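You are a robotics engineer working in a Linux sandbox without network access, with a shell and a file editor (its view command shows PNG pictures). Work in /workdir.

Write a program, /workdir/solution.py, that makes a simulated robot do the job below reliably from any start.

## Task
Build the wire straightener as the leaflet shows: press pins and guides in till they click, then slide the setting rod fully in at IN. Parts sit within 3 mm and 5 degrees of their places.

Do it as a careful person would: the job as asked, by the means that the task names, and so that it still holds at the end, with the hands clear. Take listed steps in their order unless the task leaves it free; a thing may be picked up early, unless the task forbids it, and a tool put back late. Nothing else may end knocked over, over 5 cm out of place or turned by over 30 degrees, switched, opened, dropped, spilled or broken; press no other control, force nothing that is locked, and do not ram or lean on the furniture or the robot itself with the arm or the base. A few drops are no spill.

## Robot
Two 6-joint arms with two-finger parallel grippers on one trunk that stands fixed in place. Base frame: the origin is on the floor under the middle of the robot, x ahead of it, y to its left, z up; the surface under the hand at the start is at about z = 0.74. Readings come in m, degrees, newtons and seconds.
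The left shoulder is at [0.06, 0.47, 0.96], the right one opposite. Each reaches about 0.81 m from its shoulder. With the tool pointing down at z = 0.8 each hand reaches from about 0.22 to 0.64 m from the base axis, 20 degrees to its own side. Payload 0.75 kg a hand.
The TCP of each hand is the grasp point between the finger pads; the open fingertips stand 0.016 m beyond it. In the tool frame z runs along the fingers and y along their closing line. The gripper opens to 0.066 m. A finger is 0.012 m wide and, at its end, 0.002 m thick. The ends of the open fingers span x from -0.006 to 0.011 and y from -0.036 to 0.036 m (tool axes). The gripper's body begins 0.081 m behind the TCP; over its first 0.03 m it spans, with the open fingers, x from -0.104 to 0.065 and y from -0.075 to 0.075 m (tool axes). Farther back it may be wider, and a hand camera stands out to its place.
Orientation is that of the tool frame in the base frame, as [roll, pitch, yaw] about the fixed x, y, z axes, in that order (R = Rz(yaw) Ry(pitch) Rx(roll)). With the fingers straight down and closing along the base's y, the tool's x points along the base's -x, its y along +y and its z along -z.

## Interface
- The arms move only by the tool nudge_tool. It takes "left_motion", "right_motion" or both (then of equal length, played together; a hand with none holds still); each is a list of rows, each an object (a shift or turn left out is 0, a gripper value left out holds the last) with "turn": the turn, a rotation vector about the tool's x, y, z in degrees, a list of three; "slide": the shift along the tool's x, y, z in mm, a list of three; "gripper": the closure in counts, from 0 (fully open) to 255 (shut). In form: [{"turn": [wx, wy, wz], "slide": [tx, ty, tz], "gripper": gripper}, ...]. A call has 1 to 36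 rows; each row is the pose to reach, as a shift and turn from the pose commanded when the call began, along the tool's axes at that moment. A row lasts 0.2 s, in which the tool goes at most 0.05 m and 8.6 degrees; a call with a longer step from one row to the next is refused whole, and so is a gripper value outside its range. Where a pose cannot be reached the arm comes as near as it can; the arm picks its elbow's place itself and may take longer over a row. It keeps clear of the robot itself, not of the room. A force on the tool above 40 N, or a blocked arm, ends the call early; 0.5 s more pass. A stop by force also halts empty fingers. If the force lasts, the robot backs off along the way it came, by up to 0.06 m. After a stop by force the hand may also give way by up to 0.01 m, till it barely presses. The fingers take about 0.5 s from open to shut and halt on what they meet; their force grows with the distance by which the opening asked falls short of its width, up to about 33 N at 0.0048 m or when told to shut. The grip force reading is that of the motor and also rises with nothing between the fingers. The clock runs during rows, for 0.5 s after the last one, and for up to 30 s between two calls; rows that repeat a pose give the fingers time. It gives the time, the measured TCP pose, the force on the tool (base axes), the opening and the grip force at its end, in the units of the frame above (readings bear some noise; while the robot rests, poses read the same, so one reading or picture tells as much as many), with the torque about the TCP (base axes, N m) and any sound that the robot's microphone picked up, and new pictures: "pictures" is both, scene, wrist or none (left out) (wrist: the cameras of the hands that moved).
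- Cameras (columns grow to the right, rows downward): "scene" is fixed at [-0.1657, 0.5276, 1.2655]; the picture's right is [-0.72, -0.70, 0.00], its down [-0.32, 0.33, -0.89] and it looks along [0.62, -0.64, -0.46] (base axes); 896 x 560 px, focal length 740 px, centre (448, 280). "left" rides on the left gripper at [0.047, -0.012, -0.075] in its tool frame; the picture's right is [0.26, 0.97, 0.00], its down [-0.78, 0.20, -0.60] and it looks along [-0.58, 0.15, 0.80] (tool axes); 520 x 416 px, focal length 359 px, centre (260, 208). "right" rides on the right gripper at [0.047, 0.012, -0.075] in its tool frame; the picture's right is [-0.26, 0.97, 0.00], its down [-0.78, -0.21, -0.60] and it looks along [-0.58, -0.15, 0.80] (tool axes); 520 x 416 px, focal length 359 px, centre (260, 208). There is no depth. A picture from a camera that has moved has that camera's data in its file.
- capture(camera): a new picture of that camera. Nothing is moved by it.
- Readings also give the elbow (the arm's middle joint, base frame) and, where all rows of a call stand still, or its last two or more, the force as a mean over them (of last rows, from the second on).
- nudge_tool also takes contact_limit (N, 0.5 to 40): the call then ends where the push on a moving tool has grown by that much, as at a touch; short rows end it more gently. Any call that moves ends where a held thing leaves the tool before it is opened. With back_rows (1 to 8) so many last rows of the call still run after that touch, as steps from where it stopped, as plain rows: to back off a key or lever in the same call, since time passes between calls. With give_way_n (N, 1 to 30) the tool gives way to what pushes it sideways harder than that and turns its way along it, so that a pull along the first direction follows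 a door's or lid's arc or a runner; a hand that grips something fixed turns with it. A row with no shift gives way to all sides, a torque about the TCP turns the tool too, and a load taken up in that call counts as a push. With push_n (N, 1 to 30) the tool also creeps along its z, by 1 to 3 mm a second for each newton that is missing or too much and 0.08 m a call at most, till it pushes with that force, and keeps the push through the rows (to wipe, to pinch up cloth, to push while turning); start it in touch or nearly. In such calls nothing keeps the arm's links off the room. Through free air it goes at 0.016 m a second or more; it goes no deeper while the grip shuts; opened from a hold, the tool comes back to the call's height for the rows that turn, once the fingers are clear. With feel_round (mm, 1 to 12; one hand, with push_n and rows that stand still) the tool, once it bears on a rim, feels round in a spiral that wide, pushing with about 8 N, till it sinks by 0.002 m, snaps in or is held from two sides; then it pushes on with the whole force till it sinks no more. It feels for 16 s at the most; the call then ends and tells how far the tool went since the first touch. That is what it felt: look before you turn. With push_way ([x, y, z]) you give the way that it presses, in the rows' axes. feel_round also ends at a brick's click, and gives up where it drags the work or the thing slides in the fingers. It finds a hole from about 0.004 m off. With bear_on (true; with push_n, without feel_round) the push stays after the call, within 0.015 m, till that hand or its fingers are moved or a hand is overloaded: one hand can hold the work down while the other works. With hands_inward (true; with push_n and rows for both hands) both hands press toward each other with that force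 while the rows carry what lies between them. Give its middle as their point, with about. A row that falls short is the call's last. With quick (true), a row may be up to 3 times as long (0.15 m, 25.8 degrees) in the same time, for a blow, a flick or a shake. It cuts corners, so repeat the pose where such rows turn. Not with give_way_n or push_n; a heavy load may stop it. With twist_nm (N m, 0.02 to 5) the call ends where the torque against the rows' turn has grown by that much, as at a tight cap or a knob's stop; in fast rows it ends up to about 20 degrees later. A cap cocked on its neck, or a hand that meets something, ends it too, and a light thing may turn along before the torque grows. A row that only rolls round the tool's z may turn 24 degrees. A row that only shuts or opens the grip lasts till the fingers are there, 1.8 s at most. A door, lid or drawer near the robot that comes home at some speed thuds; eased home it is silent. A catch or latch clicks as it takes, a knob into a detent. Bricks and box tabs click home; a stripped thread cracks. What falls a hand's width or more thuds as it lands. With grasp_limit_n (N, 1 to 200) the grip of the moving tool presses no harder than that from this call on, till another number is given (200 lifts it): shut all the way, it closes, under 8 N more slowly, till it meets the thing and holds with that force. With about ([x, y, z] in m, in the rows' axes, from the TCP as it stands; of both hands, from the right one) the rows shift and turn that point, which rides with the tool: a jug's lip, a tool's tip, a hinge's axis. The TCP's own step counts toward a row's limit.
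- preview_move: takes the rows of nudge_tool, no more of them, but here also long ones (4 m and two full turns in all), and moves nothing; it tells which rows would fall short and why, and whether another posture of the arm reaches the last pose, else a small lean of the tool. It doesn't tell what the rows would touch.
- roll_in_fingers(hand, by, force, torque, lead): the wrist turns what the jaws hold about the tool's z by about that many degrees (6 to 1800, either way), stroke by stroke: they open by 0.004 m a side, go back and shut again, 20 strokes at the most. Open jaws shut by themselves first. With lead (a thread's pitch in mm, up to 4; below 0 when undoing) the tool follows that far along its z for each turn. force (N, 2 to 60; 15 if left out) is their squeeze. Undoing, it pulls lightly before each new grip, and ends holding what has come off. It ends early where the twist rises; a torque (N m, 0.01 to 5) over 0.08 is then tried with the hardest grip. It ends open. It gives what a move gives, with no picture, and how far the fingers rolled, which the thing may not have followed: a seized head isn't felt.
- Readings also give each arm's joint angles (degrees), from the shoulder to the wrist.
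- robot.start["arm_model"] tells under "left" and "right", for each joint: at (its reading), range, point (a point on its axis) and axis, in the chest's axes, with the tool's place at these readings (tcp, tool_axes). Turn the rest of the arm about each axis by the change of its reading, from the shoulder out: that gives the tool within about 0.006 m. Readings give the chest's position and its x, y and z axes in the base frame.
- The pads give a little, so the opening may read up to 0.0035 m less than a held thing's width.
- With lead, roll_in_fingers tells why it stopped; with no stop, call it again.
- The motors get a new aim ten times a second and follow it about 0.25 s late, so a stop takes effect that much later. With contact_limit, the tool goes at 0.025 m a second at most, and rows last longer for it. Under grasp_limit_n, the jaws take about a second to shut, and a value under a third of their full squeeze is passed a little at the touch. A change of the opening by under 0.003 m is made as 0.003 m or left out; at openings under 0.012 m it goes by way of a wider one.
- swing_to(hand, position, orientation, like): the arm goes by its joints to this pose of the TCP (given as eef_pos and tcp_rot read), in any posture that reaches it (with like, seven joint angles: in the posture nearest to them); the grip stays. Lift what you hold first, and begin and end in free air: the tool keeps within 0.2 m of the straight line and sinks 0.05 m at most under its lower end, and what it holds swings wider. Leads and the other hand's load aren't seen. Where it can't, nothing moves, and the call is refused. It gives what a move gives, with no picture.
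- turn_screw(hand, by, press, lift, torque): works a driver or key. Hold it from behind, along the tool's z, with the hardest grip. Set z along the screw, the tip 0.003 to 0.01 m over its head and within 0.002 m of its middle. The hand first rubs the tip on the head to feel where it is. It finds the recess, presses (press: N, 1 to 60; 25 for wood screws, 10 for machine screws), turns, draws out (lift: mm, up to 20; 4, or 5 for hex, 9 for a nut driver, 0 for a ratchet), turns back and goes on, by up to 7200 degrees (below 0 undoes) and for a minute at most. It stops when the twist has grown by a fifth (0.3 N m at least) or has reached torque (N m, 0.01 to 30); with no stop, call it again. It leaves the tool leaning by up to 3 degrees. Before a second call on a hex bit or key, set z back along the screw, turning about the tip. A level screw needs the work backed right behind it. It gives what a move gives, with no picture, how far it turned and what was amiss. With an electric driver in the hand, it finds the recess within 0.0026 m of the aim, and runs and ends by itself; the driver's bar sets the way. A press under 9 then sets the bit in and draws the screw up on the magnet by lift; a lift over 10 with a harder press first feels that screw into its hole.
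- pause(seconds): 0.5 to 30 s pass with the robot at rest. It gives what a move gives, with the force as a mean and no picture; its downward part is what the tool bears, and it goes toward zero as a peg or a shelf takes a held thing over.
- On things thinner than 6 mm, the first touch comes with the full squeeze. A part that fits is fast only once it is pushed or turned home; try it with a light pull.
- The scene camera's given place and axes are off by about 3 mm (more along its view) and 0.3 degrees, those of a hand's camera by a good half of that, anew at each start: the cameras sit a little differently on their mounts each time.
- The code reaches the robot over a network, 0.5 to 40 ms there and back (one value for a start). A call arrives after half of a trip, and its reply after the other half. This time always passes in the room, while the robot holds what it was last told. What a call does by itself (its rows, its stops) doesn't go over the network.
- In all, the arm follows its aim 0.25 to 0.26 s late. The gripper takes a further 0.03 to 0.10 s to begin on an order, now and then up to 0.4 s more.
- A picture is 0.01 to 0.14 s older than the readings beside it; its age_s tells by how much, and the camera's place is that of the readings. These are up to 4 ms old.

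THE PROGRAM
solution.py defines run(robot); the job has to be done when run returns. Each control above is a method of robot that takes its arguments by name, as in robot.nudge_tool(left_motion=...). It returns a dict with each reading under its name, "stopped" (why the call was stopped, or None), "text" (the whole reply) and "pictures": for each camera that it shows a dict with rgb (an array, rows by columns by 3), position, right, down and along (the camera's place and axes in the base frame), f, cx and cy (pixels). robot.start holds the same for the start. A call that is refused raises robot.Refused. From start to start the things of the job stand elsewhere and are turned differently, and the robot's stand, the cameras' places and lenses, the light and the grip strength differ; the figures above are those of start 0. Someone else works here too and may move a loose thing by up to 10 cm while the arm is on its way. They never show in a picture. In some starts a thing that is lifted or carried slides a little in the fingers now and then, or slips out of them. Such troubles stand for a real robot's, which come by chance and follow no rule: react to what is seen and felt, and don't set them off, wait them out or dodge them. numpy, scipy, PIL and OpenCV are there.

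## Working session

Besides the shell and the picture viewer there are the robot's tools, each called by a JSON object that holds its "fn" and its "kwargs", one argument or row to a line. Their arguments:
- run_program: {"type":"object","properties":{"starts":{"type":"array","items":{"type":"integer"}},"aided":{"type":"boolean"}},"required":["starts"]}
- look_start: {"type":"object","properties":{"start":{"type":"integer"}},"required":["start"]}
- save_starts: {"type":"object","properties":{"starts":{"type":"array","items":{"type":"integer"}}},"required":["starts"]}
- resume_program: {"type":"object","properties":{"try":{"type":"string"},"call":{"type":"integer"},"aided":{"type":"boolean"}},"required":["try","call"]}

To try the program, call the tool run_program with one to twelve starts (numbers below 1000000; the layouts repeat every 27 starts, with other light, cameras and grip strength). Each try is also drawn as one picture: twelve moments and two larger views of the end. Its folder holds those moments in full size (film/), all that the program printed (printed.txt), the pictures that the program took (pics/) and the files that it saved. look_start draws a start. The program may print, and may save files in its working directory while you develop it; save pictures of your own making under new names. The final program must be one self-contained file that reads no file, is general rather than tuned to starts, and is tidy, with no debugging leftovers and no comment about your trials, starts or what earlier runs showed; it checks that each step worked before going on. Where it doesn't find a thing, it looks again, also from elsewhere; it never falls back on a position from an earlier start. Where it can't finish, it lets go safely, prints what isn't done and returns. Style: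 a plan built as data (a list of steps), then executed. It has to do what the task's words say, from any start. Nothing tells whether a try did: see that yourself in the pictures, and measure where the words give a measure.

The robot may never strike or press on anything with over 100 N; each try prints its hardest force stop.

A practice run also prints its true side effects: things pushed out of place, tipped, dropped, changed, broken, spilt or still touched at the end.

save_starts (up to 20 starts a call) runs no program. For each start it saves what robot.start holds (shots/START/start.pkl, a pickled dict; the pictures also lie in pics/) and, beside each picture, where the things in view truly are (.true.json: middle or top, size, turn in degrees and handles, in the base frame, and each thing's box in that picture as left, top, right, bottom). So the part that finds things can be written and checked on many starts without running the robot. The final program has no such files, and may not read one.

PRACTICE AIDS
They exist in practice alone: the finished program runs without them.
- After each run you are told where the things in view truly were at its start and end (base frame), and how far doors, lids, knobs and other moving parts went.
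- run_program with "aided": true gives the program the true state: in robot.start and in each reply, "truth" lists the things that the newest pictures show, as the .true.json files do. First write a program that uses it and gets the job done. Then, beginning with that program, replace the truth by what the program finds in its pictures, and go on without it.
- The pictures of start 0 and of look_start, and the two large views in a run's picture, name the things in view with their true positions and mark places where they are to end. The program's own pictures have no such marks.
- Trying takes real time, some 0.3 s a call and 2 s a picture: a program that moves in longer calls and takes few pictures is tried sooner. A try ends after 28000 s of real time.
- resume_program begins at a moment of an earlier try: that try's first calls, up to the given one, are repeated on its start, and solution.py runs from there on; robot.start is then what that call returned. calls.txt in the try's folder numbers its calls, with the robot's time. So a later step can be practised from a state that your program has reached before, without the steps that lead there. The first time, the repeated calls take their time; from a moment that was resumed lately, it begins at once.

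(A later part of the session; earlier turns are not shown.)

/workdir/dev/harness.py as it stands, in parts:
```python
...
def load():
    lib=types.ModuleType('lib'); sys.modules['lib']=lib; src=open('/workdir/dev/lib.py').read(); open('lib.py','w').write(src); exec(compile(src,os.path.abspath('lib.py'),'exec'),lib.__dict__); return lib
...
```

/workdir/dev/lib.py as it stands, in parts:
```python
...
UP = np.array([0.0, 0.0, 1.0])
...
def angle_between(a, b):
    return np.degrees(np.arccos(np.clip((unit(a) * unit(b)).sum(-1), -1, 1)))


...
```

```bash
cd /workdir; cat src/k_eyes.py; sed -n 1,184p src/b_arm.py
```

```text
# ------------------------------------------------------------------ looking about

SURVEY = ((-110, 250), (10, 270), (130, 240), (140, 110), (130, -10),
          (20, 60), (10, 170), (-110, 120), (-110, -10), (30, -80))   # ahead of and aside from the middle


class Explorer:
    """Moves the arms through free air, and makes and mends the map."""

    def __init__(self, robot):
        self.rig = Rig(robot)
        self.arms = self.rig.arms
        self.scene = self.calibration = None
        self.tints = {}
        self.unmapped = []   # room to keep out of while there is no map
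        self.camera = given_camera(robot.start["pictures"]["scene"])
        self.first_views = ([self.rig.scene_view(self.camera, robot.start)]
                            + [self.look(arm, robot.start) for arm in self.arms])

    def other(self, arm):
        return self.arms[arm is self.arms[0]]

    def obstacles(self, arm):
        return (self.scene.solids() if self.scene else self.unmapped) + self.other(arm).solids()

    def travel(self, arm, goal, load=None, **options):
        """Goes to a posture by a free way."""
        if np.isnan(goal).any():
            raise Setback("out of reach")
        self.rig.resync(arm)
        path = route(arm, goal, self.obstacles(arm), load)
        if path is None:
            raise Setback("no free way for the %s arm" % arm.hand)
        return self.rig.follow(arm, path, pace=0.55 if load else 1.0, **options)

    def travel_to_best(self, arm, postures, worth, obstacles, **options):
        """Goes to the best of some postures that has a free way; gives the reply, or None if none has."""
        for goal in postures[np.argsort(-worth)[:10]]:
            if route(arm, goal, obstacles) is not None:
                return self.travel(arm, goal, **options)
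        return None

    def park(self, arm):
        if not parked(arm):
            self.travel(arm, PARKED)

    def park_both(self):
        for arm in sorted(self.arms, key=lambda arm: route(arm, PARKED, self.obstacles(arm)) is None):
            self.park(arm)

    def look(self, arm, reply=None):
        view = self.rig.hand_view(arm, reply)
        view.tint = self.tints.get(arm, view.tint)
        return view

    def view_from(self, arm, goal, load=None):
        return self.look(arm, self.travel(arm, goal, load, picture=True, rests=1))

    def pictures_of(self, place, count):
        """Slanting pictures of a place on the bench from several sides, by the nearer hand."""
        arm = min(self.arms, key=lambda arm: length(arm.shoulder - place))
        self.park(self.other(arm))
        self.rig.grip(arm, OPEN)
        target, obstacles, views = place * [1, 1, 0] + (BED_TOP + 10.0) * UP, self.obstacles(arm), []
        q = viewpoints(arm, target, 230.0, obstacles, (45, 60))
        for _ in range(count):
            apart = [angle_between(place_of(arm.camera(q)) - target, view.eye - target) for view in views]
            worth = np.min(apart + [np.full(len(q), 60.0)], 0) - abs(q - arm.joints).max(1) / 6.0
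            reply = self.travel_to_best(arm, q, worth, obstacles, picture=True, rests=1)
            views += [self.look(arm, reply)] if reply else []
        return views

    def post(self, arm, points, postures, liking):
        """Brings a hand's camera to watch points at which the other hand works in the given postures.

        `liking` rates the directions from which to look, from 0 to 1.
        """
        worker, middle = self.other(arm), points.mean(0)
        busy = [solid for q in postures for solid in worker.solids(q)]
        obstacles = self.obstacles(arm) + busy
        self.rig.grip(arm, OPEN)
        q = np.vstack([viewpoints(arm, middle, distance, obstacles, (25, 40, 55, 75))
                       for distance in (180.0, 230.0, 290.0)])
        room = np.min([solid.distance(arm.forearm(q)).min(-1) - 30.0 for solid in busy], 0)
        room = np.minimum(room, arm.gaps(arm.tool(q), OPEN, busy, 45.0))
        q, room = q[room > 25.0], room[room > 25.0]
        eyes = place_of(arm.camera(q))
        screens = worker.solids(postures[0]) + self.scene.near(middle, 200.0)
        shown = np.mean([~np.any([solid.hides(point, eyes) for solid in screens], 0) for point in points], 0)
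        across = liking(unit(eyes - middle))
        worth = across * np.sqrt(shown) - length(eyes - middle) / 600 + room / 200 - abs(q - arm.joints).max(1) / 1000
        if len(q): k = worth.argmax(); log('  post across %.2f shown %.2f at %.0f room %.0f of %d' % (across[k], shown[k], length(eyes[k] - middle), room[k], len(q)))  #DBG
        self.travel_to_best(arm, q, worth, obstacles)

    def side_view(self, worker):
        """A picture by the hand that is posted to watch the other, else by the scene camera."""
        witness = self.other(worker)
        return self.rig.scene_view(self.calibration.scene_pose()) if parked(witness) else self.look(witness)

    def tour(self, middle):
        """Pictures of the whole bench from both hands, in postures unlike each other."""
        views = []
        for arm in self.arms:
            self.park(self.other(arm))
            self.rig.grip(arm, OPEN)
            for ahead, aside in SURVEY:
                obstacles = self.obstacles(arm)
                q = viewpoints(arm, middle + [ahead, -arm.sign * aside, 10.0], 260.0, obstacles)
                unlike = [length(q[:, 3:] - view.joints[3:]) for view in views if view.arm is arm]
                worth = (np.min(unlike + [np.full(len(q), 70.0)], 0) / 60.0
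                         - 2.0 * arm.camera(q)[:, Z, Z] - abs(q - arm.joints).max(1) / 120.0)
                reply = self.travel_to_best(arm, q, worth, obstacles, picture=True, rests=1)
                views += [self.look(arm, reply)] if reply else []
            self.park(arm)
        return views

    def survey(self):
        """Calibrates on the trays and maps the bench."""
        views = list(self.first_views)
        for aside in (0.0, -25.0, 15.0):
            for arm in self.arms:
                self.rig.swing(arm, PARKED + [aside, 0, 0, 0, 0, 0])
            views.append(self.rig.scene_view(self.camera))
            trays = find_trays([view for view in views if view.arm is None])
            if trays is not None:
                break
        else:
            raise Setback("the kit trays are not to be seen")
        x, y, _ = middle = np.append(trays[:, :2].mean(0), BENCH)
        self.unmapped = [box((0, 1200), (-1200, 1200), (600, BENCH + 80)),
                         box((x + 190, 1200), (-1200, 1200), (BENCH, 1050)),
                         box((x - 110, 1200), (-1200, y - 330), (BENCH, BENCH + 150))]
        views += self.tour(middle)
        self.calibration = Calibration(self.arms, self.camera, trays)
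        used = [view for view in views if self.calibration.add(view)]
        if self.calibration.polish(views) > 0.4 or min(
                sum(view.arm is arm for view in used) for arm in self.arms) < 4:
            raise Setback("the cameras could not be calibrated")
        self.scene = self.map_bench(views)

    def map_bench(self, views):
        scene = Scene(self.calibration.tray_poses())
        bare = scene.middle + lattice(np.arange(-160, 170, 12), np.arange(-110, 111, 12), [0])
        for camera in {view.arm for view in views}:
            hues = np.vstack([sample(view.hues, view.project(bare[view.shows(bare)]) / 2)
                              for view in views if view.arm is camera])
            tint = np.median(hues, 0)
            for _ in range(3):
                tint = np.median(hues[(abs(hues - tint) < [0.15, 0.04]).all(-1)], 0)
            self.tints[camera] = tint
        for view in views:
            view.forget()
            view.tint = self.tints[view.arm]
        scene.station = scene.find_furniture(STATION, views, (-190, 305, 0), 55, np.arange(-3, 3.1, 1))
        scene.leaflet = scene.find_furniture(LEAFLET, views, (200, 0, 0), 110, np.arange(-9, 9.1, 1.5))
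        scene.bed = scene.find_block(BED, views, BED_TOP)
        scene.stand = scene.find_block(STAND, views, BENCH)
        if None in (scene.station, scene.leaflet, scene.bed, scene.stand):
            raise Setback("the bench, the leaflet, the bed or the rod's stand is not to be seen")
        scene.find_rod(views)
        Search(scene, views, scene.middle, 400.0).run()
        return scene

# ------------------------------------------------------------------ the arms

OPEN = 66.0
JOINT_RANGE = np.array([[-60, 110], [-60, 68], [24, 150], [-125, 125], [14, 118], [-170, 170]])
ERROR_SPREAD = np.array([0.6, 0.8, 0.8, 2.5, 2.5, 2.5,       # joint zeros
                         5.0, 5.0, 5.0, 0.5, 0.5, 0.5,       # the arm's foot
                         1.6, 1.6, 1.6, 0.25, 0.25, 0.25])   # the camera's mount
BENCH_MIDDLE = shift(480.0, 0.0, BENCH)
TRUNK = box((-200, 183), (-700, 700), (600, 858))   # the robot keeps its arms out of here

# Sections of a finger from its tip back: z, lowest and highest x, inner and outer y.
FINGER = np.array([[16, -2, 8.5, 0, 2.5], [0, -7, 11.5, 0.5, 9], [-35, -22, 19, 2.5, 25],
                   [-50, -31, 28, 3, 29], [-76, -31, 28, 3, 29]])


def finger_piece(side, zs):
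    """A stretch of one finger of the shut hand."""
    x0, x1, y0, y1 = (np.interp(np.negative(zs), -FINGER[:, 0], FINGER[:, k]) for k in range(1, 5))
    points = np.array([np.stack([x, side * y, zs], -1)
                       for x, y in ((x0, y0), (x1, y0), (x0, y1), (x1, y1), ((x0 + x1) / 2, y1))])
    return Shape(points.reshape(-1, 3), [Solid(points[:4, [0, len(zs) // 2, -1]].reshape(-1, 3))])


FINGERS = {side: [finger_piece(side, zs) for zs in ((16, 12, 8, 4, 0, -6, -13), (-13, -22, -35, -50, -62, -76))]
           for side in (1, -1)}


def read_pose(reply, hand):
    pose = shift(*(1000.0 * np.array(reply[hand + "_eef_pos"])))
    pose[:3, :3] = Rotation.from_euler("xyz", reply[hand + "_tcp_rot"], degrees=True).as_matrix()
    return pose


def given_camera(picture):
    pose = shift(*(1000.0 * np.array(picture["position"])))
    axes = np.stack([picture["right"], picture["down"], picture["along"]], -1)
    pose[:3, :3] = Rotation.from_matrix(axes).as_matrix()
    return pose


def lattice(xs, ys, zs):
    return np.stack(combinations(xs, ys, zs), -1).astype(float)


class Arm:
    """Kinematics and shape of one arm, with the errors that calibration finds."""

    def __init__(self, hand, start):
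        self.hand = hand
        self.sign = 1 if hand == "right" else -1
        model = start["arm_model"][hand]
        points = 1000.0 * np.array(model["point"])
        self.shoulder = points[1] + 1000.0 * np.array(start["chest position"])
        upper = points[3] - points[1]
        self.upper = length(upper)
        self.crook = angle_between(upper, UP) - model["at"][1]
        self.fore = length(points[5] - points[3])
        self.reach = length(1000.0 * np.array(model["tcp"]) - points[5])
        self.mount = invert(read_pose(start, hand)) @ given_camera(start["pictures"][hand])
        self.errors = np.zeros(18)
        near, far = sorted([-2 * self.sign, 30 * self.sign])
        self.body = [box((-35, 26), (-76, 76), (-112, -74)),
                     Solid([[x, y, z] for y in (near, far) for x, z in
                            ((20, -82), (20, -90), (51, -71), (65, -84), (50, -98))]),
                     Solid([[x, y, z] for y in (-25, 25) for x, z in
                            ((-35, -105), (-35, -130), (-94, -87), (-110, -116), (-70, -137))]),
                     box((-42, 25), (-25, 25), (-200, -112))]
        self.body_shape = Shape(np.vstack([lattice((-35, 26), np.linspace(-76, 76, 9), (-74, -112)),
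                                           lattice((-94, -65), (-25, -8, 8, 25), (-87,)),
                                           lattice((51,), np.linspace(near, far, 3), (-71,)),
                                           *[solid.corners for solid in self.body[1:3]]]), self.body[:3])
        self.joints = np.zeros(6)
        self.command = np.zeros(6)
        self.reckoned = np.inf   # over how many calls the command has been reckoned since it was last known
        self.opening = OPEN

    def frames(self, q):
        """Frames of the upper arm, the forearm and the tool for joint angles."""
        waist = shift(*self.shoulder) @ turn(Z, self.sign * q[..., 0])
        upper = waist @ turn(Y, q[..., 1] + self.crook)
        fore = upper @ shift(z=self.upper) @ turn(Y, q[..., 2] - self.crook)
        wrist = fore @ shift(z=self.fore) @ turn(Z, self.sign * q[..., 3]) @ turn(Y, q[..., 4])
        return upper, fore, wrist @ turn(Z, self.sign * q[..., 5]) @ shift(z=self.reach)

    def nominal(self, q):
        """The tool pose that the robot reads at these joint angles."""
        return self.frames(q)[2]

    def nominal_joints(self, pose):
        """Joint angles for poses as the robot reads them; NaN where out of reach."""
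        wrist = place_of(pose) - self.reach * pose[..., :3, Z] - self.shoulder
        cosine = ((wrist ** 2).sum(-1) - self.upper ** 2 - self.fore ** 2) / (2 * self.upper * self.fore)
        bend = np.arccos(np.where(abs(cosine) <= 1, cosine, np.nan))
        lean = np.degrees(np.arctan2(length(wrist[..., :2]), wrist[..., 2])
                          - np.arctan2(self.fore * np.sin(bend), self.upper + self.fore * cosine))
        bend = np.degrees(bend)
        rest = invert(turn(Z, heading(wrist)) @ turn(Y, lean + bend)) @ pose
        return np.stack([self.sign * heading(wrist), lean - self.crook, bend + self.crook,
                         self.sign * heading(rest[..., :3, Z]),
                         np.degrees(np.arccos(np.clip(rest[..., 2, 2], -1, 1))),
                         self.sign * np.degrees(np.arctan2(rest[..., 2, 1], -rest[..., 2, 0]))], -1)

    @staticmethod
    def foot(errors):
        return BENCH_MIDDLE @ twist(errors[..., 6:12]) @ invert(BENCH_MIDDLE)

    def tool(self, q=None, errors=None):
        """Where the tool truly is at these readings."""
        q = self.joints if q is None else q
        errors = self.errors if errors is None else errors
        return self.foot(errors) @ self.nominal(q + errors[..., :6])

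    def camera(self, q=None, errors=None):
        errors = self.errors if errors is None else errors
        return self.tool(q, errors) @ self.lens(errors)

    def lens(self, errors=None):
        """The camera's pose in the tool frame."""
        return self.mount @ twist((self.errors if errors is None else errors)[..., 12:])

    def joints_for(self, pose):
        """Readings at which the tool truly has these poses."""
        return self.nominal_joints(invert(self.foot(self.errors)) @ pose) - self.errors[:6]

    @staticmethod
    def leeway(q):
        """Degrees left to the nearest end of the working range; negative beyond it."""
        room = np.minimum(q - JOINT_RANGE[:, 0], JOINT_RANGE[:, 1] - q).min(-1)
        return np.nan_to_num(room, nan=-99.0)

    def jacobian(self, q):  #DBG
        """Tool motion (mm and degrees, base axes) per degree of each joint."""  #DBG
        poses = self.tool(q + 0.01 * np.vstack([np.zeros(6), np.eye(6)]))  #DBG
        turns = untwist(poses[1:] @ invert(poses[0]))[:, 3:]  #DBG
        return np.hstack([place_of(poses[1:]) - place_of(poses[0]), turns]).T / 0.01  #DBG
  #DBG
    def point(self, point):
        """Where a point of the tool frame is now."""
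        return carry(self.tool(), point[None])[0]

    def speeds(self, point):
        """How far each joint moves a point of the tool frame per degree."""
        places = carry(self.tool(self.joints + 0.01 * np.vstack([np.zeros(6), np.eye(6)])), point[None])[:, 0]
        return (places[1:] - places[0]).T / 0.01

    def fingers(self, opening):
        """The fingers as solids in the tool frame."""
        return [solid.at(shift(y=side * opening / 2))
                for side, pieces in FINGERS.items() for piece in pieces for solid in piece.solids]

    def gaps(self, poses, opening, obstacles, enough=20.0):
        """The least gap between the hand and the obstacles at each tool pose."""
        gaps = enough
        for side, pieces in FINGERS.items():
            for piece in pieces:
                gaps = piece.gaps(poses @ shift(y=side * opening / 2), obstacles, gaps)
        return self.body_shape.gaps(poses, obstacles, gaps + 4.0) - 4.0

    def can_take(self, q, leeway=0.0):
        """Which postures lie within the joints' ranges, and keep the hand off the forearm and the wrist off the trunk."""
        fine = self.leeway(q) >= leeway
        _, fore, tool = self.frames(q[fine])
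        corners = carry(invert(fore) @ tool, self.body[2].corners)
        fine[fine] = (((length(corners[..., :2]) > 50) | (corners[..., Z] > self.fore + 20)).all(-1)
                      & (TRUNK.distance(place_of(tool) - self.reach * tool[:, :3, Z]) > 30.0))
        return fine

    def forearm(self, q):
        """Points on the axes of the forearm and the wrist."""
        _, fore, tool = self.frames(q + self.errors[:6])
        return np.concatenate([carry(fore, np.outer([0.4, 0.7, 1.0], self.fore * UP)), carry(tool, -140.0 * UP[None])], -2)

    def solids(self, q=None):
        """The whole arm as solids in the base frame."""
        q = self.joints if q is None else q
        upper, fore, _ = self.frames(q + self.errors[:6])
        tool = self.tool(q)
        return ([solid.at(tool) for solid in self.fingers(self.opening) + self.body]
                + [LINK.at(upper), LINK.at(fore)])


LINK = box((-45, 45), (-45, 45), (-30, 335))
```

```bash
cd /workdir; cat dev/harness.py; cat dev/vw.py; cat dev/sol_whole.py; cat dev/mv.sh; cat dev/build.py
```

```text
"""Development wrapper: logs, overlays, state dumps and resuming."""
import sys,pickle,time,traceback,os,types,shutil,glob
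def load():
    lib=types.ModuleType('lib'); sys.modules['lib']=lib; src=open('/workdir/dev/lib.py').read(); open('lib.py','w').write(src); exec(compile(src,os.path.abspath('lib.py'),'exec'),lib.__dict__); return lib
class GiveUp(Exception): pass
def allseats(L): return L.BUSHES+L.ROLLERS+L.PINS+L.GUIDES+[L.WIRE_PATH]
class Proxy:
    def __init__(s,robot,st,start=None): s.r=robot; s.st=st; s.start=start or robot.start; s.Refused=robot.Refused
    def __getattr__(s,name):
        f=getattr(s.r,name)
        def g(**a):
            r=f(**a); s.st.count+=1
            for l in r.get('text','').split('\n'):
                if l.startswith('heard') or 'out of reach' in l or 'short' in l: print('      [%s]'%l[:200],file=s.st.f)
            if r.get('stopped'): print('      [STOPPED %s]'%r['stopped'][:200],file=s.st.f)
            return r
        return g
def state(L,b):
    S=allseats(L); sc=b.scene; fit=list(sc.fitted.values())
    return dict(errors=[a.errors for a in b.arms],commands=[a.command for a in b.arms],sure=[a.reckoned for a in b.arms],joints=[a.joints for a in b.arms],tints=[b.tints.get(a) for a in b.arms+[None]],
      things=[(t.model.name,t.pose) for t in sc.things() if t not in fit],fitted=[(S.index(k),t.pose) for k,t in sc.fitted.items()],done=[S.index(k) for k in sc.seated],clicks=b.rig.clicks,scene_pose=b.calibration.scene_pose())
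def restore(L,b,d):
    S=allseats(L); M={m.name:m for m in list(L.KIT)+[L.STATION,L.LEAFLET,L.STAND,L.BED]}
    sc=b.scene=L.Scene(L.np.array([P for n,P in d['things'] if n=='tray']))
    for n,P in d['things']:
        if n in('station','leaflet','stand','bed'): setattr(sc,n,L.Thing(M[n],P))
        elif n!='tray': sc.loose.append(L.Thing(M[n],P))
    sc.fitted={S[k]:L.Thing(S[k].model,P) for k,P in d['fitted']}; sc.seated={S[k] for k in d['done']}; b.done=set(L.PLAN[:1]); b.rig.clicks=d.get('clicks',0)
    for a,e,c,s,q in zip(b.arms,d['errors'],d['commands'],d['sure'],d['joints']): a.errors,a.command,a.reckoned,a.joints=e,c,99,q
    b.tints=dict(zip(b.arms+[None],d['tints'])); b.calibration=types.SimpleNamespace(scene_pose=lambda:d['scene_pose'])
def attach(L,robot,cls=None):
    np,cv2=L.np,L.cv2; f=open('log.txt','w'); calls=[]; n=[0]; os.makedirs('ov',exist_ok=True); st=types.SimpleNamespace(b=None,calls=calls,f=f,count=0,points={})
    L.LOG.append(lambda *a:print(*(('%.2f'%x if isinstance(x,float) else x) for x in a),file=f,flush=True))
    def show(tag,views,model,pose,others):
        for view in views:
            e=L.sighted(model,pose,view,others); uv,nn=view.normals(*L.posed(pose,e))
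            if len(e): off,cl=view.edge_search(uv,nn,1.5)
            else: off=cl=np.zeros(0)
            n[0]+=1; pickle.dump((tag,cv2.imencode('.jpg',view.rgb[...,::-1],[1,95])[1],uv,(cl>.25)&(abs(off)<1),view.project(L.place_of(pose)[None])[0],
                dict(cam=view.pose,f=view.focal,c=view.centre,pose=pose,model=getattr(model,'name','assembly'),joints=view.joints,hand=view.arm and view.arm.hand,opening=view.arm and view.arm.opening,blockers=[(s.corners.astype('f4'),s.planes.astype('f4')) for s in view.blockers])),open('ov/%04d.pkl'%n[0],'wb'))
            print('      #%d c%d'%(n[0],st.count),file=f)
    L.SHOW.append(show); play=L.Rig.play
    def play2(self,arm,commands,opening=None,picture=False):
        q0=arm.joints.copy()
        try: return play(self,arm,commands,opening,picture)
        finally:
            r=self.reply; J=arm.jacobian(arm.joints); F=np.array(r[arm.hand+'_ft_force']); T=np.array(r[arm.hand+'_ft_torque'])
            calls.append((arm.hand,sys._getframe(1).f_code.co_name,sys._getframe(2).f_code.co_name,q0,np.array(commands)[-3:],arm.joints.copy(),J[:3].T@F*np.degrees(.001)+J[3:].T@T,F,bool(st.b and st.b.hold),st.count))
    L.Rig.play=play2
    start=None; found=None
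    if robot.start['time_s']>1:
        for p in sorted(glob.glob('/workdir/runs/*/points.pkl')):
            for k,d in pickle.load(open(p,'rb')).items():
                if abs(d['time']-robot.start['time_s'])<15 and max(abs(np.subtract(robot.start[h+'_eef_pos'],d['eef'][h])).max() for h in('left','right'))<3e-4: found=(p,k,d)
        start=pickle.load(open(found[2]['origin'],'rb'))['start']; st.count=found[1]; print('RESUMED',found[:2],file=f)
    b=st.b=(cls or L.Builder)(Proxy(robot,st,start)); mb=b.map_bench; st.origin=None
    if found: restore(L,b,found[2]); b.rig.note(robot.start); b.rig.clicks=found[2].get('clicks',0); st.origin=found[2]['origin']; b.done|=set(L.PLAN[:2])
    def m(views):
        b.scene=mb(views); dump(L,b,views,'map.pkl'); L.log('MAP missing',[b.scene.missing(m) for m in L.KIT],'bed',b.scene.bed.place,L.heading(b.scene.bed.pose[:3,0])); return b.scene
    b.map_bench=m
    def checkpoint(b,goal):
        if b.scene and not b.hold:
            S=allseats(L); r=b.rig.reply; print('POINT c%d t%.0f'%(st.count,r['time_s']),(goal.model.name,S.index(goal)) if goal in S else '','done',len(b.scene.seated),file=f,flush=True)
            st.points[st.count]=dict(state(L,b),time=r['time_s'],eef={h:r[h+'_eef_pos'] for h in('left','right')},origin=st.origin); pickle.dump(st.points,open('points.pkl','wb'))
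    L.CHECKPOINT=checkpoint; rec=b.recover; st.setbacks=0; t0=robot.start['time_s']
    def recover(*a):
        st.setbacks+=1
        st.msgs=getattr(st,'msgs',[])+[str(a[0].args[0])[:30]]
        if len(st.msgs)>3 and len(set(st.msgs[-4:]))==1: raise GiveUp
        if st.setbacks>st.most or b.rig.reply['time_s']-t0>st.limit: raise GiveUp
        return rec(*a)
    b.recover=recover; st.most,st.limit=12,2000
    if not found:
        os.makedirs('/workdir/dbg/starts',exist_ok=True); st.origin='/workdir/dbg/starts/%d_%d.pkl'%(time.time(),abs(hash(tuple(robot.start['left_eef_pos'])))%10**8)
        pickle.dump(dict(start={k:v for k,v in robot.start.items() if k!='truth'}),open(st.origin,'wb'))
    return st
def dump(L,e,views,name):
    cv2=L.cv2; s={k:v for k,v in e.rig.robot.start.items() if k!='truth'}
    pickle.dump(dict(state(L,e),start=s,views=[(None if v.arm is None else e.arms.index(v.arm),v.joints,v.pose,cv2.imencode('.png',v.rgb)[1],v.focal,v.centre,[(b.corners,b.planes) for b in v.blockers]) for v in views]),open(name,'wb'))
def guarded(st,fn):
    try: fn()
    except GiveUp: print('GAVE UP',file=st.f); print('GAVE UP (dev limit)')
    except Exception: print(traceback.format_exc(),file=st.f,flush=True); print('EXCEPTION')
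    finally:
        pickle.dump(st.calls,open('calls.pkl','wb')); print('END cpu %.0f sim %.0f calls %d rss %d'%(time.process_time(),st.b.rig.reply['time_s'],st.count,__import__('resource').getrusage(0).ru_maxrss/1024),file=st.f,flush=True)
from mp import *
import harness,lib
def rec(run,n): return pickle.load(open(sorted(glob.glob('/workdir/runs/%s*'%run))[0]+'/ov/%04d.pkl'%n,'rb'))
def getview(run,n):
    tag,jpg,uv,ok,c,d=rec(run,n); v=View(dict(rgb=cv2.imdecode(jpg,1)[...,::-1],f=d['f'],cx=d['c'][0]+.5,cy=d['c'][1]+.5),d['cam'])
    v.blockers=[Solid(a.astype(float),b.astype(float)) for a,b in d['blockers']]; v.joints=d['joints']; v.d=d; return v
def builder(run,call):
    P=pickle.load(open(sorted(glob.glob('/workdir/runs/%s*'%run))[0]+'/points.pkl','rb')); d=P[max(k for k in P if k<=call)]
    b=Builder(FakeRobot(pickle.load(open(d['origin'],'rb'))['start'])); harness.restore(lib,b,d); return b
import sys; sys.path.insert(0,'/workdir/dev')
import harness
def run(robot):
    L=harness.load(); st=harness.attach(L,robot); L.Builder=lambda robot:st.b
    harness.guarded(st,lambda:L.run(robot))
#!/bin/bash
# mv.sh RUN n [exclude]: the log of the n-th move
awk -v n=$2 '/^MOVE|^HAUL/{k++} k==n{print}' /workdir/runs/$1/log.txt | grep -vE "${3:-track|settle}" | sed -E 's/\[ +/[/g; s/  +/ /g; s/\. /.0 /g' | awk '/^ #/{printf "%s",$1; next} /^ (aim|sink|bear|track|settle)/{ if($1==p){$1=""; printf " |%s",$0} else {p=$1; printf "\n%s",$0}; next} {p=""; printf "\n%s ",$0}' | cut -c1-${4:-420}; echo
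import glob,sys
def source(final=False):
    s=''.join(open(f).read() for f in sorted(glob.glob('/workdir/src/*.py'))).rstrip()+'\n'
    s=''.join(l for l in s.splitlines(True) if not l.rstrip().endswith('#DBG' if final else '#FINAL'))
    return s.replace('  #FINAL','')
if __name__=='__main__':
    open('/workdir/dev/lib.py','w').write(source())
    if 'final' in sys.argv: open('/workdir/solution.py','w').write(source(True))
```

```bash
cd /workdir; for r in 023_start108 023_start109 023_start118 023_start125 023_start110 022_start17 022_start19 022_start31; do echo == $r; grep -E "^POINT|^HAUL|hauled" runs/$r/log.txt | awk '/^POINT/{p=$0; next} {if(n++<6) print p " :: " $0}' | sed -E 's/ +/ /g'; done; sed -n 1,223p src/a_geometry.py | grep -E "^def |^class |    def "
```

```text
== 023_start108
POINT c706 t1114 ('guide', 16) done 15 :: HAUL left [544.6 -22. 762. ] -1.27 -> [520.2 -0.6 762. ] -56.89
POINT c706 t1114 ('guide', 16) done 15 :: hauled [536.7 0.9 762. ] -15.90
POINT c736 t1184 ('guide', 16) done 15 :: HAUL left [536.7 0.9 762. ] -15.90 -> [532.3 6.3 762. ] -73.87
POINT c736 t1184 ('guide', 16) done 15 :: hauled [542.5 0.4 762. ] -18.14
POINT c764 t1251 ('guide', 16) done 15 :: HAUL right [542.5 0.4 762. ] -18.14 -> [532.5 6.3 762. ] -73.69
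POINT c764 t1251 ('guide', 16) done 15 :: hauled [526.8 -30.3 762. ] -40.31
== 023_start109
POINT c696 t1063 ('guide', 15) done 15 :: HAUL right [543.5 -57.4 762. ] -171.90 -> [533.4 -48.6 762. ] -128.71
POINT c696 t1063 ('guide', 15) done 15 :: hauled [548.3 -48.8 762. ] -165.49
POINT c718 t1110 ('guide', 15) done 15 :: HAUL right [548.3 -48.8 762. ] -165.49 -> [533.4 -45.1 762. ] -121.45
POINT c718 t1110 ('guide', 15) done 15 :: hauled [548.7 -47.2 762. ] -164.46
POINT c742 t1171 ('guide', 15) done 15 :: HAUL right [548.7 -47.2 762. ] -164.46 -> [533.1 -44.6 762. ] -120.12
POINT c742 t1171 ('guide', 15) done 15 :: hauled [548.9 -46.2 762. ] -163.87
== 023_start118
POINT c794 t1322 ('guide', 15) done 15 :: HAUL left [586.9 44.8 762. ] -117.03 -> [543.9 52. 762. ] -109.20
POINT c794 t1322 ('guide', 15) done 15 :: hauled [564.1 61.2 762. ] -98.74
POINT c998 t1691 ('guide', 15) done 15 :: HAUL left [563.9 61.1 762. ] -98.60 -> [520.8 55.9 762. ] -105.00
POINT c998 t1691 ('guide', 15) done 15 :: hauled [539.4 63.8 762. ] -114.75
POINT c1022 t1738 ('guide', 15) done 15 :: HAUL left [539.4 63.8 762. ] -114.75 -> [520.8 55.9 762. ] -105.00
POINT c1022 t1738 ('guide', 15) done 15 :: hauled [530.5 70.5 762. ] -107.37
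== 023_start125
POINT c1001 t1565 ('rod', 17) done 17 :: HAUL left [487.1 149. 762. ] 85.98 -> [483. 164. 762.] 70.00
POINT c1001 t1565 ('rod', 17) done 17 :: hauled [472.8 157.7 762. ] 74.60
POINT c1049 t1656 ('rod', 17) done 17 :: HAUL left [472.8 157.7 762. ] 74.60 -> [483. 164. 762.] 70.00
POINT c1049 t1656 ('rod', 17) done 17 :: hauled [477.2 158. 762. ] 71.46
== 023_start110
== 022_start17
== 022_start19
POINT c625 t1061 ('guide', 15) done 15 :: HAUL left [535.6 68.3 762. ] 168.41 -> [526.8 68.9 762. ] -134.91
POINT c625 t1061 ('guide', 15) done 15 :: hauled [528.9 103.7 762. ] -170.06
POINT c847 t1463 ('rod', 17) done 17 :: HAUL left [529.6 103.6 762. ] -170.26 -> [508. 78.9 762. ] -112.24
POINT c847 t1463 ('rod', 17) done 17 :: hauled [509.6 125.3 762. ] -155.11
POINT c873 t1517 ('rod', 17) done 17 :: HAUL left [509.6 125.3 762. ] -155.11 -> [503.7 91.6 762. ] -115.81
POINT c893 t1559 ('rod', 17) done 17 :: HAUL left [513.3 117.4 762. ] -148.82 -> [503.4 82.4 762. ] -105.94
== 022_start31
POINT c742 t1114 ('guide', 16) done 15 :: HAUL right [549.5 -81.9 762. ] 25.98 -> [534.6 -79.5 762. ] -34.27
POINT c742 t1114 ('guide', 16) done 15 :: hauled [ 541.6 -115.6 762. ] 8.41
POINT c923 t1400 ('rod', 17) done 17 :: HAUL right [ 541.7 -115.5 762. ] 8.51 -> [517.2 -92.6 762. ] -50.57
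POINT c946 t1441 ('rod', 17) done 17 :: HAUL right [ 542.4 -109.8 762. ] 4.69 -> [529.6 -90.5 762. ] -51.88
POINT c946 t1441 ('rod', 17) done 17 :: hauled [549. -78.4 762. ] -17.16
POINT c969 t1486 ('rod', 17) done 17 :: HAUL right [549. -78.4 762. ] -17.16 -> [531.7 -77.8 762. ] -61.88
def log(*a): [f(*a) for f in LOG]  #DBG
def show(*a): [f(*a) for f in SHOW]  #DBG
def CHECKPOINT(*a): pass  #DBG
class Setback(Exception):
class Missing(Setback):
def turn(axis, angle):
def shift(x=0.0, y=0.0, z=0.0):
def twist(motion):
def untwist(pose):
def invert(pose):
def carry(pose, points):
def place_of(pose):
def moved(pose, offset):
def flat_pose(x, y, z, yaw):
def heading(vector):
def length(vector):
def unit(vector):
def angle_between(a, b):
def wrapped(angle):
def triangulated(sightings, rays):
def combinations(*ranges):
class Solid:
    def __init__(self, corners, planes=None):
    def at(self, pose):
    def distance(self, points):
    def hides(self, eye, points, grow=0.0):
def box(xs, ys, zs):
def drum(radius, zs, sides=16):
class Shape:
    def __init__(self, points, solids):
    def gaps(self, poses, obstacles, enough=20.0):
def solve(residuals, spread, start=None, tolerance=0.5, rounds=4):
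```

```bash
cd /workdir; sed -n 95,223p src/a_geometry.py; ls shots | wc -l; python - <<'E'
import json,glob,collections
c=collections.Counter()
f=sorted(glob.glob('/workdir/shots/*/pics/*scene*.true.json'))
print(len(f))
d=json.load(open(f[0]))
print([t for t in (d if isinstance(d,list) else d.get('things',d)) if 'guide' in str(t)][:2])
E
```

```text
def moved(pose, offset):
    """Poses shifted along the base axes."""
    offset = np.asarray(offset, float)
    return shift(offset[..., 0], offset[..., 1], offset[..., 2]) @ pose


def flat_pose(x, y, z, yaw):
    return shift(x, y, z) @ turn(Z, yaw)


def heading(vector):
    return np.degrees(np.arctan2(vector[..., 1], vector[..., 0]))


def length(vector):
    return np.sqrt(np.einsum("...i,...i", vector, vector))


def unit(vector):
    return vector / (length(vector)[..., None] + 1e-12)


def angle_between(a, b):
    return np.degrees(np.arccos(np.clip((unit(a) * unit(b)).sum(-1), -1, 1)))


def wrapped(angle):
    return (angle + 180.0) % 360.0 - 180.0


def triangulated(sightings, rays):
    """The vector that best agrees with sightings of it, each of which is vague along its ray."""
    weights = np.eye(3) - 0.99 * unit(rays)[:, :, None] * unit(rays)[:, None]
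    return np.linalg.solve(weights.sum(0), np.einsum("kij,kj->i", weights, sightings))


def combinations(*ranges):
    """Every combination of the values, as one flat array per range."""
    return [grid.ravel() for grid in np.meshgrid(*ranges, indexing="ij")]


class Solid:
    """A convex body, for tests of clearance and of sight."""

    def __init__(self, corners, planes=None):
        self.corners = np.asarray(corners, float)
        if planes is None:
            planes = np.unique(ConvexHull(self.corners).equations.round(5), axis=0)
        self.planes = planes
        self.centre = self.corners.mean(0)
        self.radius = length(self.corners - self.centre).max()

    def at(self, pose):
        return Solid(carry(pose, self.corners), self.planes @ invert(pose))

    def distance(self, points):
        """How far points lie outside; never more than the true distance."""
        heights = self.planes[:, :3] @ points.reshape(-1, 3).T
        heights += self.planes[:, 3:]
        return heights.max(0).reshape(points.shape[:-1])

    def hides(self, eye, points, grow=0.0):
        """Which points the body hides from the eye."""
        start = points @ self.planes[:, :3].T + self.planes[:, 3] - grow
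        rate = (eye - points) @ self.planes[:, :3].T
        crossing = -start / np.where(abs(rate) < 1e-9, 1e-9, rate)
        enter = np.where(rate < -1e-9, crossing, 0.0).max(-1)
        leave = np.where(rate < -1e-9, 1.0, crossing).min(-1)
        return np.maximum(enter, 0.0) < np.minimum(leave, 1.0)


def box(xs, ys, zs):
    return Solid(np.stack(combinations(xs, ys, zs), -1))


def drum(radius, zs, sides=16):
    angle, z = combinations(np.arange(sides) * 2 * np.pi / sides, zs)
    return Solid(np.stack([radius * np.cos(angle), radius * np.sin(angle), z], -1))


class Shape:
    """Solids that move together, with points on their surface."""

    def __init__(self, points, solids):
        self.points, self.solids = points, solids
        self.centre = (points.min(0) + points.max(0)) / 2
        self.radius = length(points - self.centre).max()

    def gaps(self, poses, obstacles, enough=20.0):
        """The least gap to the obstacles at each pose; exact only between zero and `enough`."""
        gaps = np.full(len(poses), 1.0) * enough
        if not len(poses):
            return gaps
        middles = carry(poses, self.centre[None])[:, 0]
        middle = middles.mean(0)
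        reach = length(middles - middle).max() + self.radius + gaps.max()
        for obstacle in obstacles:
            if obstacle.distance(middle) < reach:
                near = np.flatnonzero((obstacle.distance(middles) < self.radius + gaps) & (gaps > -3))
                points = (poses[near, :3, :3].reshape(-1, 3) @ self.points.T).reshape(len(near), 3, len(self.points))
                gap = obstacle.distance(np.moveaxis(points + poses[near, :3, 3:], 2, 0)).min(0)
                close = (gap < gaps[near] + 8) & (gap > -3)
                if obstacle.radius < 100 and close.any():
                    corners = carry(invert(poses[near[close]]), obstacle.corners)
                    for solid in self.solids:
                        gap[close] = np.minimum(gap[close], solid.distance(corners).min(-1))
                gaps[near] = np.minimum(gaps[near], gap)
        return gaps


def solve(residuals, spread, start=None, tolerance=0.5, rounds=4):
    """Robust least squares about zero with the given prior spreads.

    `residuals` maps rows of unknowns to rows of residuals in pixels.
    Returns the unknowns, their covariance and the last residuals.
    """
    spread = np.asarray(spread, float)
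    x = np.zeros(len(spread)) if start is None else np.array(start, float)
    probes = np.vstack([np.zeros(len(x)), 0.01 * np.eye(len(x))])
    for _ in range(rounds):
        values = residuals(x + probes)
        now, slopes = values[0], (values[1:] - values[0]) / 0.01
        weights = 1.0 / (tolerance ** 2 + now ** 2)
        information = (slopes * weights) @ slopes.T + np.diag(spread ** -2)
        step = np.linalg.solve(information, slopes @ (weights * now) + x / spread ** 2)
        x -= step
    return x, np.linalg.inv(information), now - step @ slopes

30
30
[]
```

```bash
cd /workdir; python - <<'E'
import json,glob,collections
f=sorted(glob.glob('/workdir/shots/*/pics/*scene*.true.json'))
d=json.load(open(f[0]))
print(type(d)); 
T=d if isinstance(d,list) else d.get('things',d)
print([t.get('name') for t in T] if isinstance(T,list) else list(T))
E
cat dev/p1.py; cat dev/mp.py | head -30
```

```text
<class 'dict'>
['orange straightener bed', 'long bronze bush', 'white grooved roller', 'long bronze bush', 'white grooved roller', 'long bronze bush', 'white grooved roller', 'long bronze bush', 'white grooved roller', 'long bronze bush', 'white grooved roller', 'red-handled setting rod', 'steel axle pin', 'steel axle pin', 'steel axle pin', 'steel axle pin']
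from mp import *
import sys
def way_ok(b,arm,goal,opening,load=None):
    if np.isnan(goal).any(): return False
    q0=arm.joints.copy(); ob=b.obstacles(arm); arm.opening=opening; ok=route(arm,goal,ob,load) is not None
    if not ok: pickle.dump((arm.hand,q0,goal,ob,opening,load,arm.errors),open('../dbg/route_%d.pkl'%(time.time()*1000%1e8),'wb'))
    arm.joints=goal.copy(); return ok
posts=[]; lib.LOG.append(lambda *a:posts.append(a[0].split()) if 'post' in a[0] else 0)
def sim(k):
    b,_=loadmap(k,False,Builder); sc=b.scene; pl=b.planner; out=[]; t0=time.time(); b.done.add(PLAN[0]); n=Counter()
    def do(m,seat):
        star="*"*(pl.least==NO)+"T"*(pl.margin<0); arm=m.arm; tool=m.thing.pose@m.approach; o=b.other(arm); s=''
        if abs(o.joints-PARKED).max()>5 and not way_ok(b,o,PARKED,o.opening): s+='!park'
        arm.opening=min(OPEN,m.width+24)
        if not way_ok(b,arm,b.standoff(arm,tool),arm.opening): s+='!to'
        sc.forget(m.thing); b.hold=h=Hold(arm,Thing(m.thing.model,m.held),m.width); arm.opening=m.width; arm.joints=arm.joints_for(moved(tool,LIFT*UP))
        try:
            if m.stop is None: b.face(pl.way_into(seat),seat.lift); g=sc.bed.pose@seat.pose@shift(z=seat.way[-1] if seat is WIRE_PATH else seat.depth); hh=18; end=sc.bed.pose@seat.pose
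            else: b.face([(m.stop,)]); g=end=m.stop; hh=LIFT
            if not way_ok(b,arm,arm.joints_for(moved(h.tool_for(g),hh*UP)),m.width,h.shape): s+='!carry'
            if m.stop is None:
                def tr(a,g,**k): a.joints=g.copy(); return 1
                b.travel=tr; b.rig.grip=lambda *a:None; o.opening=OPEN; P=sc.bed.pose@seat.pose; del posts[:]
                if seat is WIRE_PATH:
                    b.watch_rod(sc.bed.pose[:3,Y]); r1=unit((place_of(invert(P)@o.camera()))[:2]); b.watch_rod(np.cross(sc.bed.pose[:3,0],place_of(o.camera())-sc.bed.place)); s+='<%.0f>'%angle_between(r1,place_of(invert(P)@o.camera())[:2])
                else:
                    last=h.tool_for(P@shift(z=seat.way[0])); b.post(o,carry(g@shift(z=5.),seat.model.core[::3]),[*arm.joints_for(np.array([moved(h.tool_for(g),5*UP),last])),b.standoff(arm,moved(last,10*UP))],lambda r:length(np.cross(r,unit(place_of(h.tool_for(g)@arm.lens()-g)))))
                s+='!post' if parked(o) else '' if float(posts[0][2])*float(posts[0][4])>.45 else '[%s %s %s]'%tuple(posts[0][2:7:2])
            arm.opening=m.width+12; arm.joints=b.standoff(arm,moved(h.tool_for(end),10*UP))
        except Setback as e: s+='!face'; end=m.stop if m.stop is not None else sc.bed.pose@seat.pose
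        if not parked(o) and not way_ok(b,o,PARKED,OPEN): s+='!unpost'
        b.hold=None; t=Thing(m.thing.model,end)
        out.append('%s%s%s%.0f/%.0f%s'%(t.model.name[:2] if t.model is ROD else t.model.name[0],arm.hand[0].upper(),('' if m.stop is None else '>')+star,angle_between(tool[:3,2],-UP),m.worth,s))
        if m.stop is None:
            sc.fitted[seat]=t; sc.seated.add(seat)
            if t.model in(PIN,GUIDE,ROD):
                t.pose=end@shift(z=seat.way[0])
                try:
                    a,T,_=pl.presser(seat); out[-1]+='p%s%.0f'%(a.hand[0],angle_between(T[:3,2],-UP))
                    if a is not arm: way_ok(b,arm,PARKED,arm.opening)
                    a.opening=36.
                    if not way_ok(b,a,b.standoff(a,T),36.): out[-1]+='!pr'
                except Setback: out[-1]+='!press'
                t.pose=end
        else: sc.loose.append(t)
    while b.pending(PLAN):
        step,goal=b.pending(PLAN)[0]; n[goal]+=1
        try:
            if n[goal]>12: raise Setback('loop')
            if step.action is Builder.confirm: b.done.add(goal); continue
            if goal is PLAN[1]:
                m=pl.clearing()
                if m: out.append('clear:'); do(m,None)
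                else: b.done.add(goal)
                continue
            if goal.model in(GUIDE,ROD):
                pl.least,pl.margin=CHOOSY; out.append('(%.1f)'%max(w.max() for w in pl.seatings(goal).values()))
                h=pl.awkward(goal) and pl.haul()
                if h: sc.move_bed(h[1][-1]); out.append('H%s%.0f'%(h[0].arm.hand[0],heading(sc.bed.pose[:3,0]))); continue
            do(pl.plan(goal),goal)
        except Setback as s:
            out.append('!!%s!!'%(s.args[0],)); b.done.add(goal)
            if isinstance(goal,Seat):
                L=[t for t in sc.loose if t.model is goal.model]; L and sc.forget(L[0]); sc.fitted[goal]=Thing(goal.model,sc.bed.pose@goal.pose)
    print(k,'%.0fs'%(time.time()-t0),sum('>' in o for o in out),' '.join(out),flush=True)
if __name__=='__main__':
    if 'rod' in sys.argv: sys.argv.remove('rod'); del PLAN[2:5]; Planner.awkward=lambda *a:False
    for k in list(map(int,sys.argv[1:])) or maps(): sim(k)
from m1 import *
import lib
MODELS={m.name:m for m in list(KIT)+[STATION,LEAFLET,STAND,BED]}
def scene_of(L):
    sc=Scene(np.array([P for n,P in L if n=='tray']))
    for n,P in L:
        if n in('station','leaflet','stand','bed'): setattr(sc,n,Thing(MODELS[n],P))
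        elif n!='tray': sc.loose.append(Thing(MODELS[n],P))
    return sc
def maps():
    out={}
    for f in sorted(glob.glob('/workdir/runs/*/map.pkl')): out.setdefault(int(f.split('start')[1].split('/')[0])%27,f)
    for s in STARTS: out.setdefault(s,None)
    return dict(sorted(out.items()))
def loadmap(k,views=True,cls=None):
    f=maps()[k] if isinstance(k,int) else k
    if f is None:
        rig,c,V,truth=load(k); e=(cls or Explorer)(rig.robot); e.scene=scene_of(pickle.load(open(f'../dbg/map_{k}.pkl','rb')))
        for a,b in zip(e.arms,rig.arms): a.errors=b.errors; a.joints=PARKED.copy()
        import f1; f1.tint(V,e.scene.middle); return e,V
    d=pickle.load(open(f,'rb')); e=(cls or Explorer)(FakeRobot(d['start'])); e.scene=scene_of(d['things']); V=[]
    for a,er in zip(e.arms,d['errors']): a.errors=er; a.joints=PARKED.copy()
    for i,q,P,png,fo,ce,bl in d['views'] if views else ():
        v=View(dict(rgb=cv2.imdecode(png,1),f=fo,cx=ce[0]+.5,cy=ce[1]+.5),P,None if i is None else e.arms[i]); v.joints=q; v.blockers=[Solid(*b) for b in bl]; v.tint=d['tints'][2 if i is None else i]; V.append(v)
    return e,V
def ov2(view,model,pose,r,s,others=()):
    im=overlay(view,Model('',[],drawn(line((0,0,0),(0,0,.1),1),-UP)),pose,r,s); e=sighted(model,pose,view,others); uv,n=view.normals(*posed(pose,e)); off,cl=view.edge_search(uv,n,1.5); c=view.project(place_of(pose)[None])[0]
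    for p,g in zip((uv-c+r)*s,(cl>.25)&(abs(off)<1)): cv2.circle(im,(int(round(p[0])),int(round(p[1]))),1,(0,255,0) if g else (255,0,255),-1)
    return im
```

```bash
cd /workdir/dev; export OMP_NUM_THREADS=1 OPENBLAS_NUM_THREADS=1; python - <<'E'
import json,glob,collections,pickle,numpy as np
c=collections.Counter()
for s in sorted(glob.glob('/workdir/shots/*'),key=lambda s:int(s.split('/')[-1])):
    G={}
    for f in glob.glob(s+'/pics/*.true.json'):
        for t in json.load(open(f))['things']:
            if 'guide' in t['name']: G[str(t.get('middle') or t.get('top'))]=t
    print(s.split('/')[-1],[{k:v for k,v in t.items() if k not in('box','name','size')} for t in G.values()]) if int(s.split('/')[-1])<4 else 0
from mp import *
for f in sorted(glob.glob('/workdir/runs/02[0-3]*/map.pkl')):
    d=pickle.load(open(f,'rb'))
    print(f.split('/')[3],[(int(angle_between(P[:3,2],UP)),int(P[2,3]), 'hole' if abs(P[2,0])>.7 else '') for n,P in d['things'] if n=='guide'],end='; ')
E
```

```text
0 []
1 []
2 []
3 []
020_start13 [(89, 746, 'hole'), (90, 745, 'hole')]; 020_start2 [(90, 748, ''), (89, 761, 'hole')]; 020_start20 [(90, 745, 'hole'), (90, 761, 'hole')]; 020_start25 [(90, 748, ''), (90, 761, 'hole')]; 020_start4 [(89, 745, 'hole'), (89, 745, 'hole')]; 020_start5 [(90, 745, 'hole'), (89, 762, 'hole')]; 020_start6 [(88, 761, 'hole'), (0, 768, '')]; 020_start7 [(90, 746, 'hole'), (90, 761, 'hole')]; 020_start9 [(89, 748, ''), (89, 761, 'hole')]; 021_start13 [(89, 746, 'hole'), (90, 745, 'hole')]; 021_start2 [(90, 748, ''), (89, 761, 'hole')]; 021_start25 [(89, 761, 'hole'), (90, 748, '')]; 021_start4 [(90, 746, 'hole'), (89, 745, 'hole')]; 021_start5 [(90, 746, 'hole'), (89, 761, 'hole')]; 021_start7 [(89, 746, 'hole'), (90, 761, 'hole')]; 022_start15 [(89, 746, 'hole'),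 (90, 761, 'hole')]; 022_start17 [(90, 744, 'hole'), (89, 761, 'hole')]; 022_start18 [(89, 745, 'hole'), (89, 760, 'hole')]; 022_start19 [(90, 745, 'hole'), (1, 768, '')]; 022_start21 [(89, 745, 'hole'), (90, 745, 'hole')]; 022_start22 [(90, 761, 'hole'), (89, 746, 'hole')]; 022_start23 [(89, 746, 'hole'), (90, 762, 'hole')]; 022_start24 [(90, 745, 'hole'), (89, 761, 'hole')]; 022_start26 [(89, 762, 'hole'), (89, 745, 'hole')]; 022_start31 [(89, 746, 'hole'), (88, 746, 'hole')]; 023_start108 [(89, 761, 'hole'), (89, 761, 'hole')]; 023_start109 [(43, 752, ''), (0, 768, '')]; 023_start110 [(90, 748, ''), (89, 761, 'hole')]; 023_start111 [(89, 745, 'hole'), (89, 745, 'hole')]; 023_start113 [(90, 745, 'hole'), (89, 761, 'hole')]; 023_start115 [(91, 761, 'hole'), (89, 746, 'hole')]; 023_start116 [(89, 745, 'hole'), (90, 745, 'hole')]; 023_start118 [(89, 745, 'hole'), (178, 768, '')]; 023_start125 [(90, 760, 'hole'), (89, 745, 'hole')]; 023_start128 [(90, 745, 'hole'), (89, 761, 'hole')]; 
```

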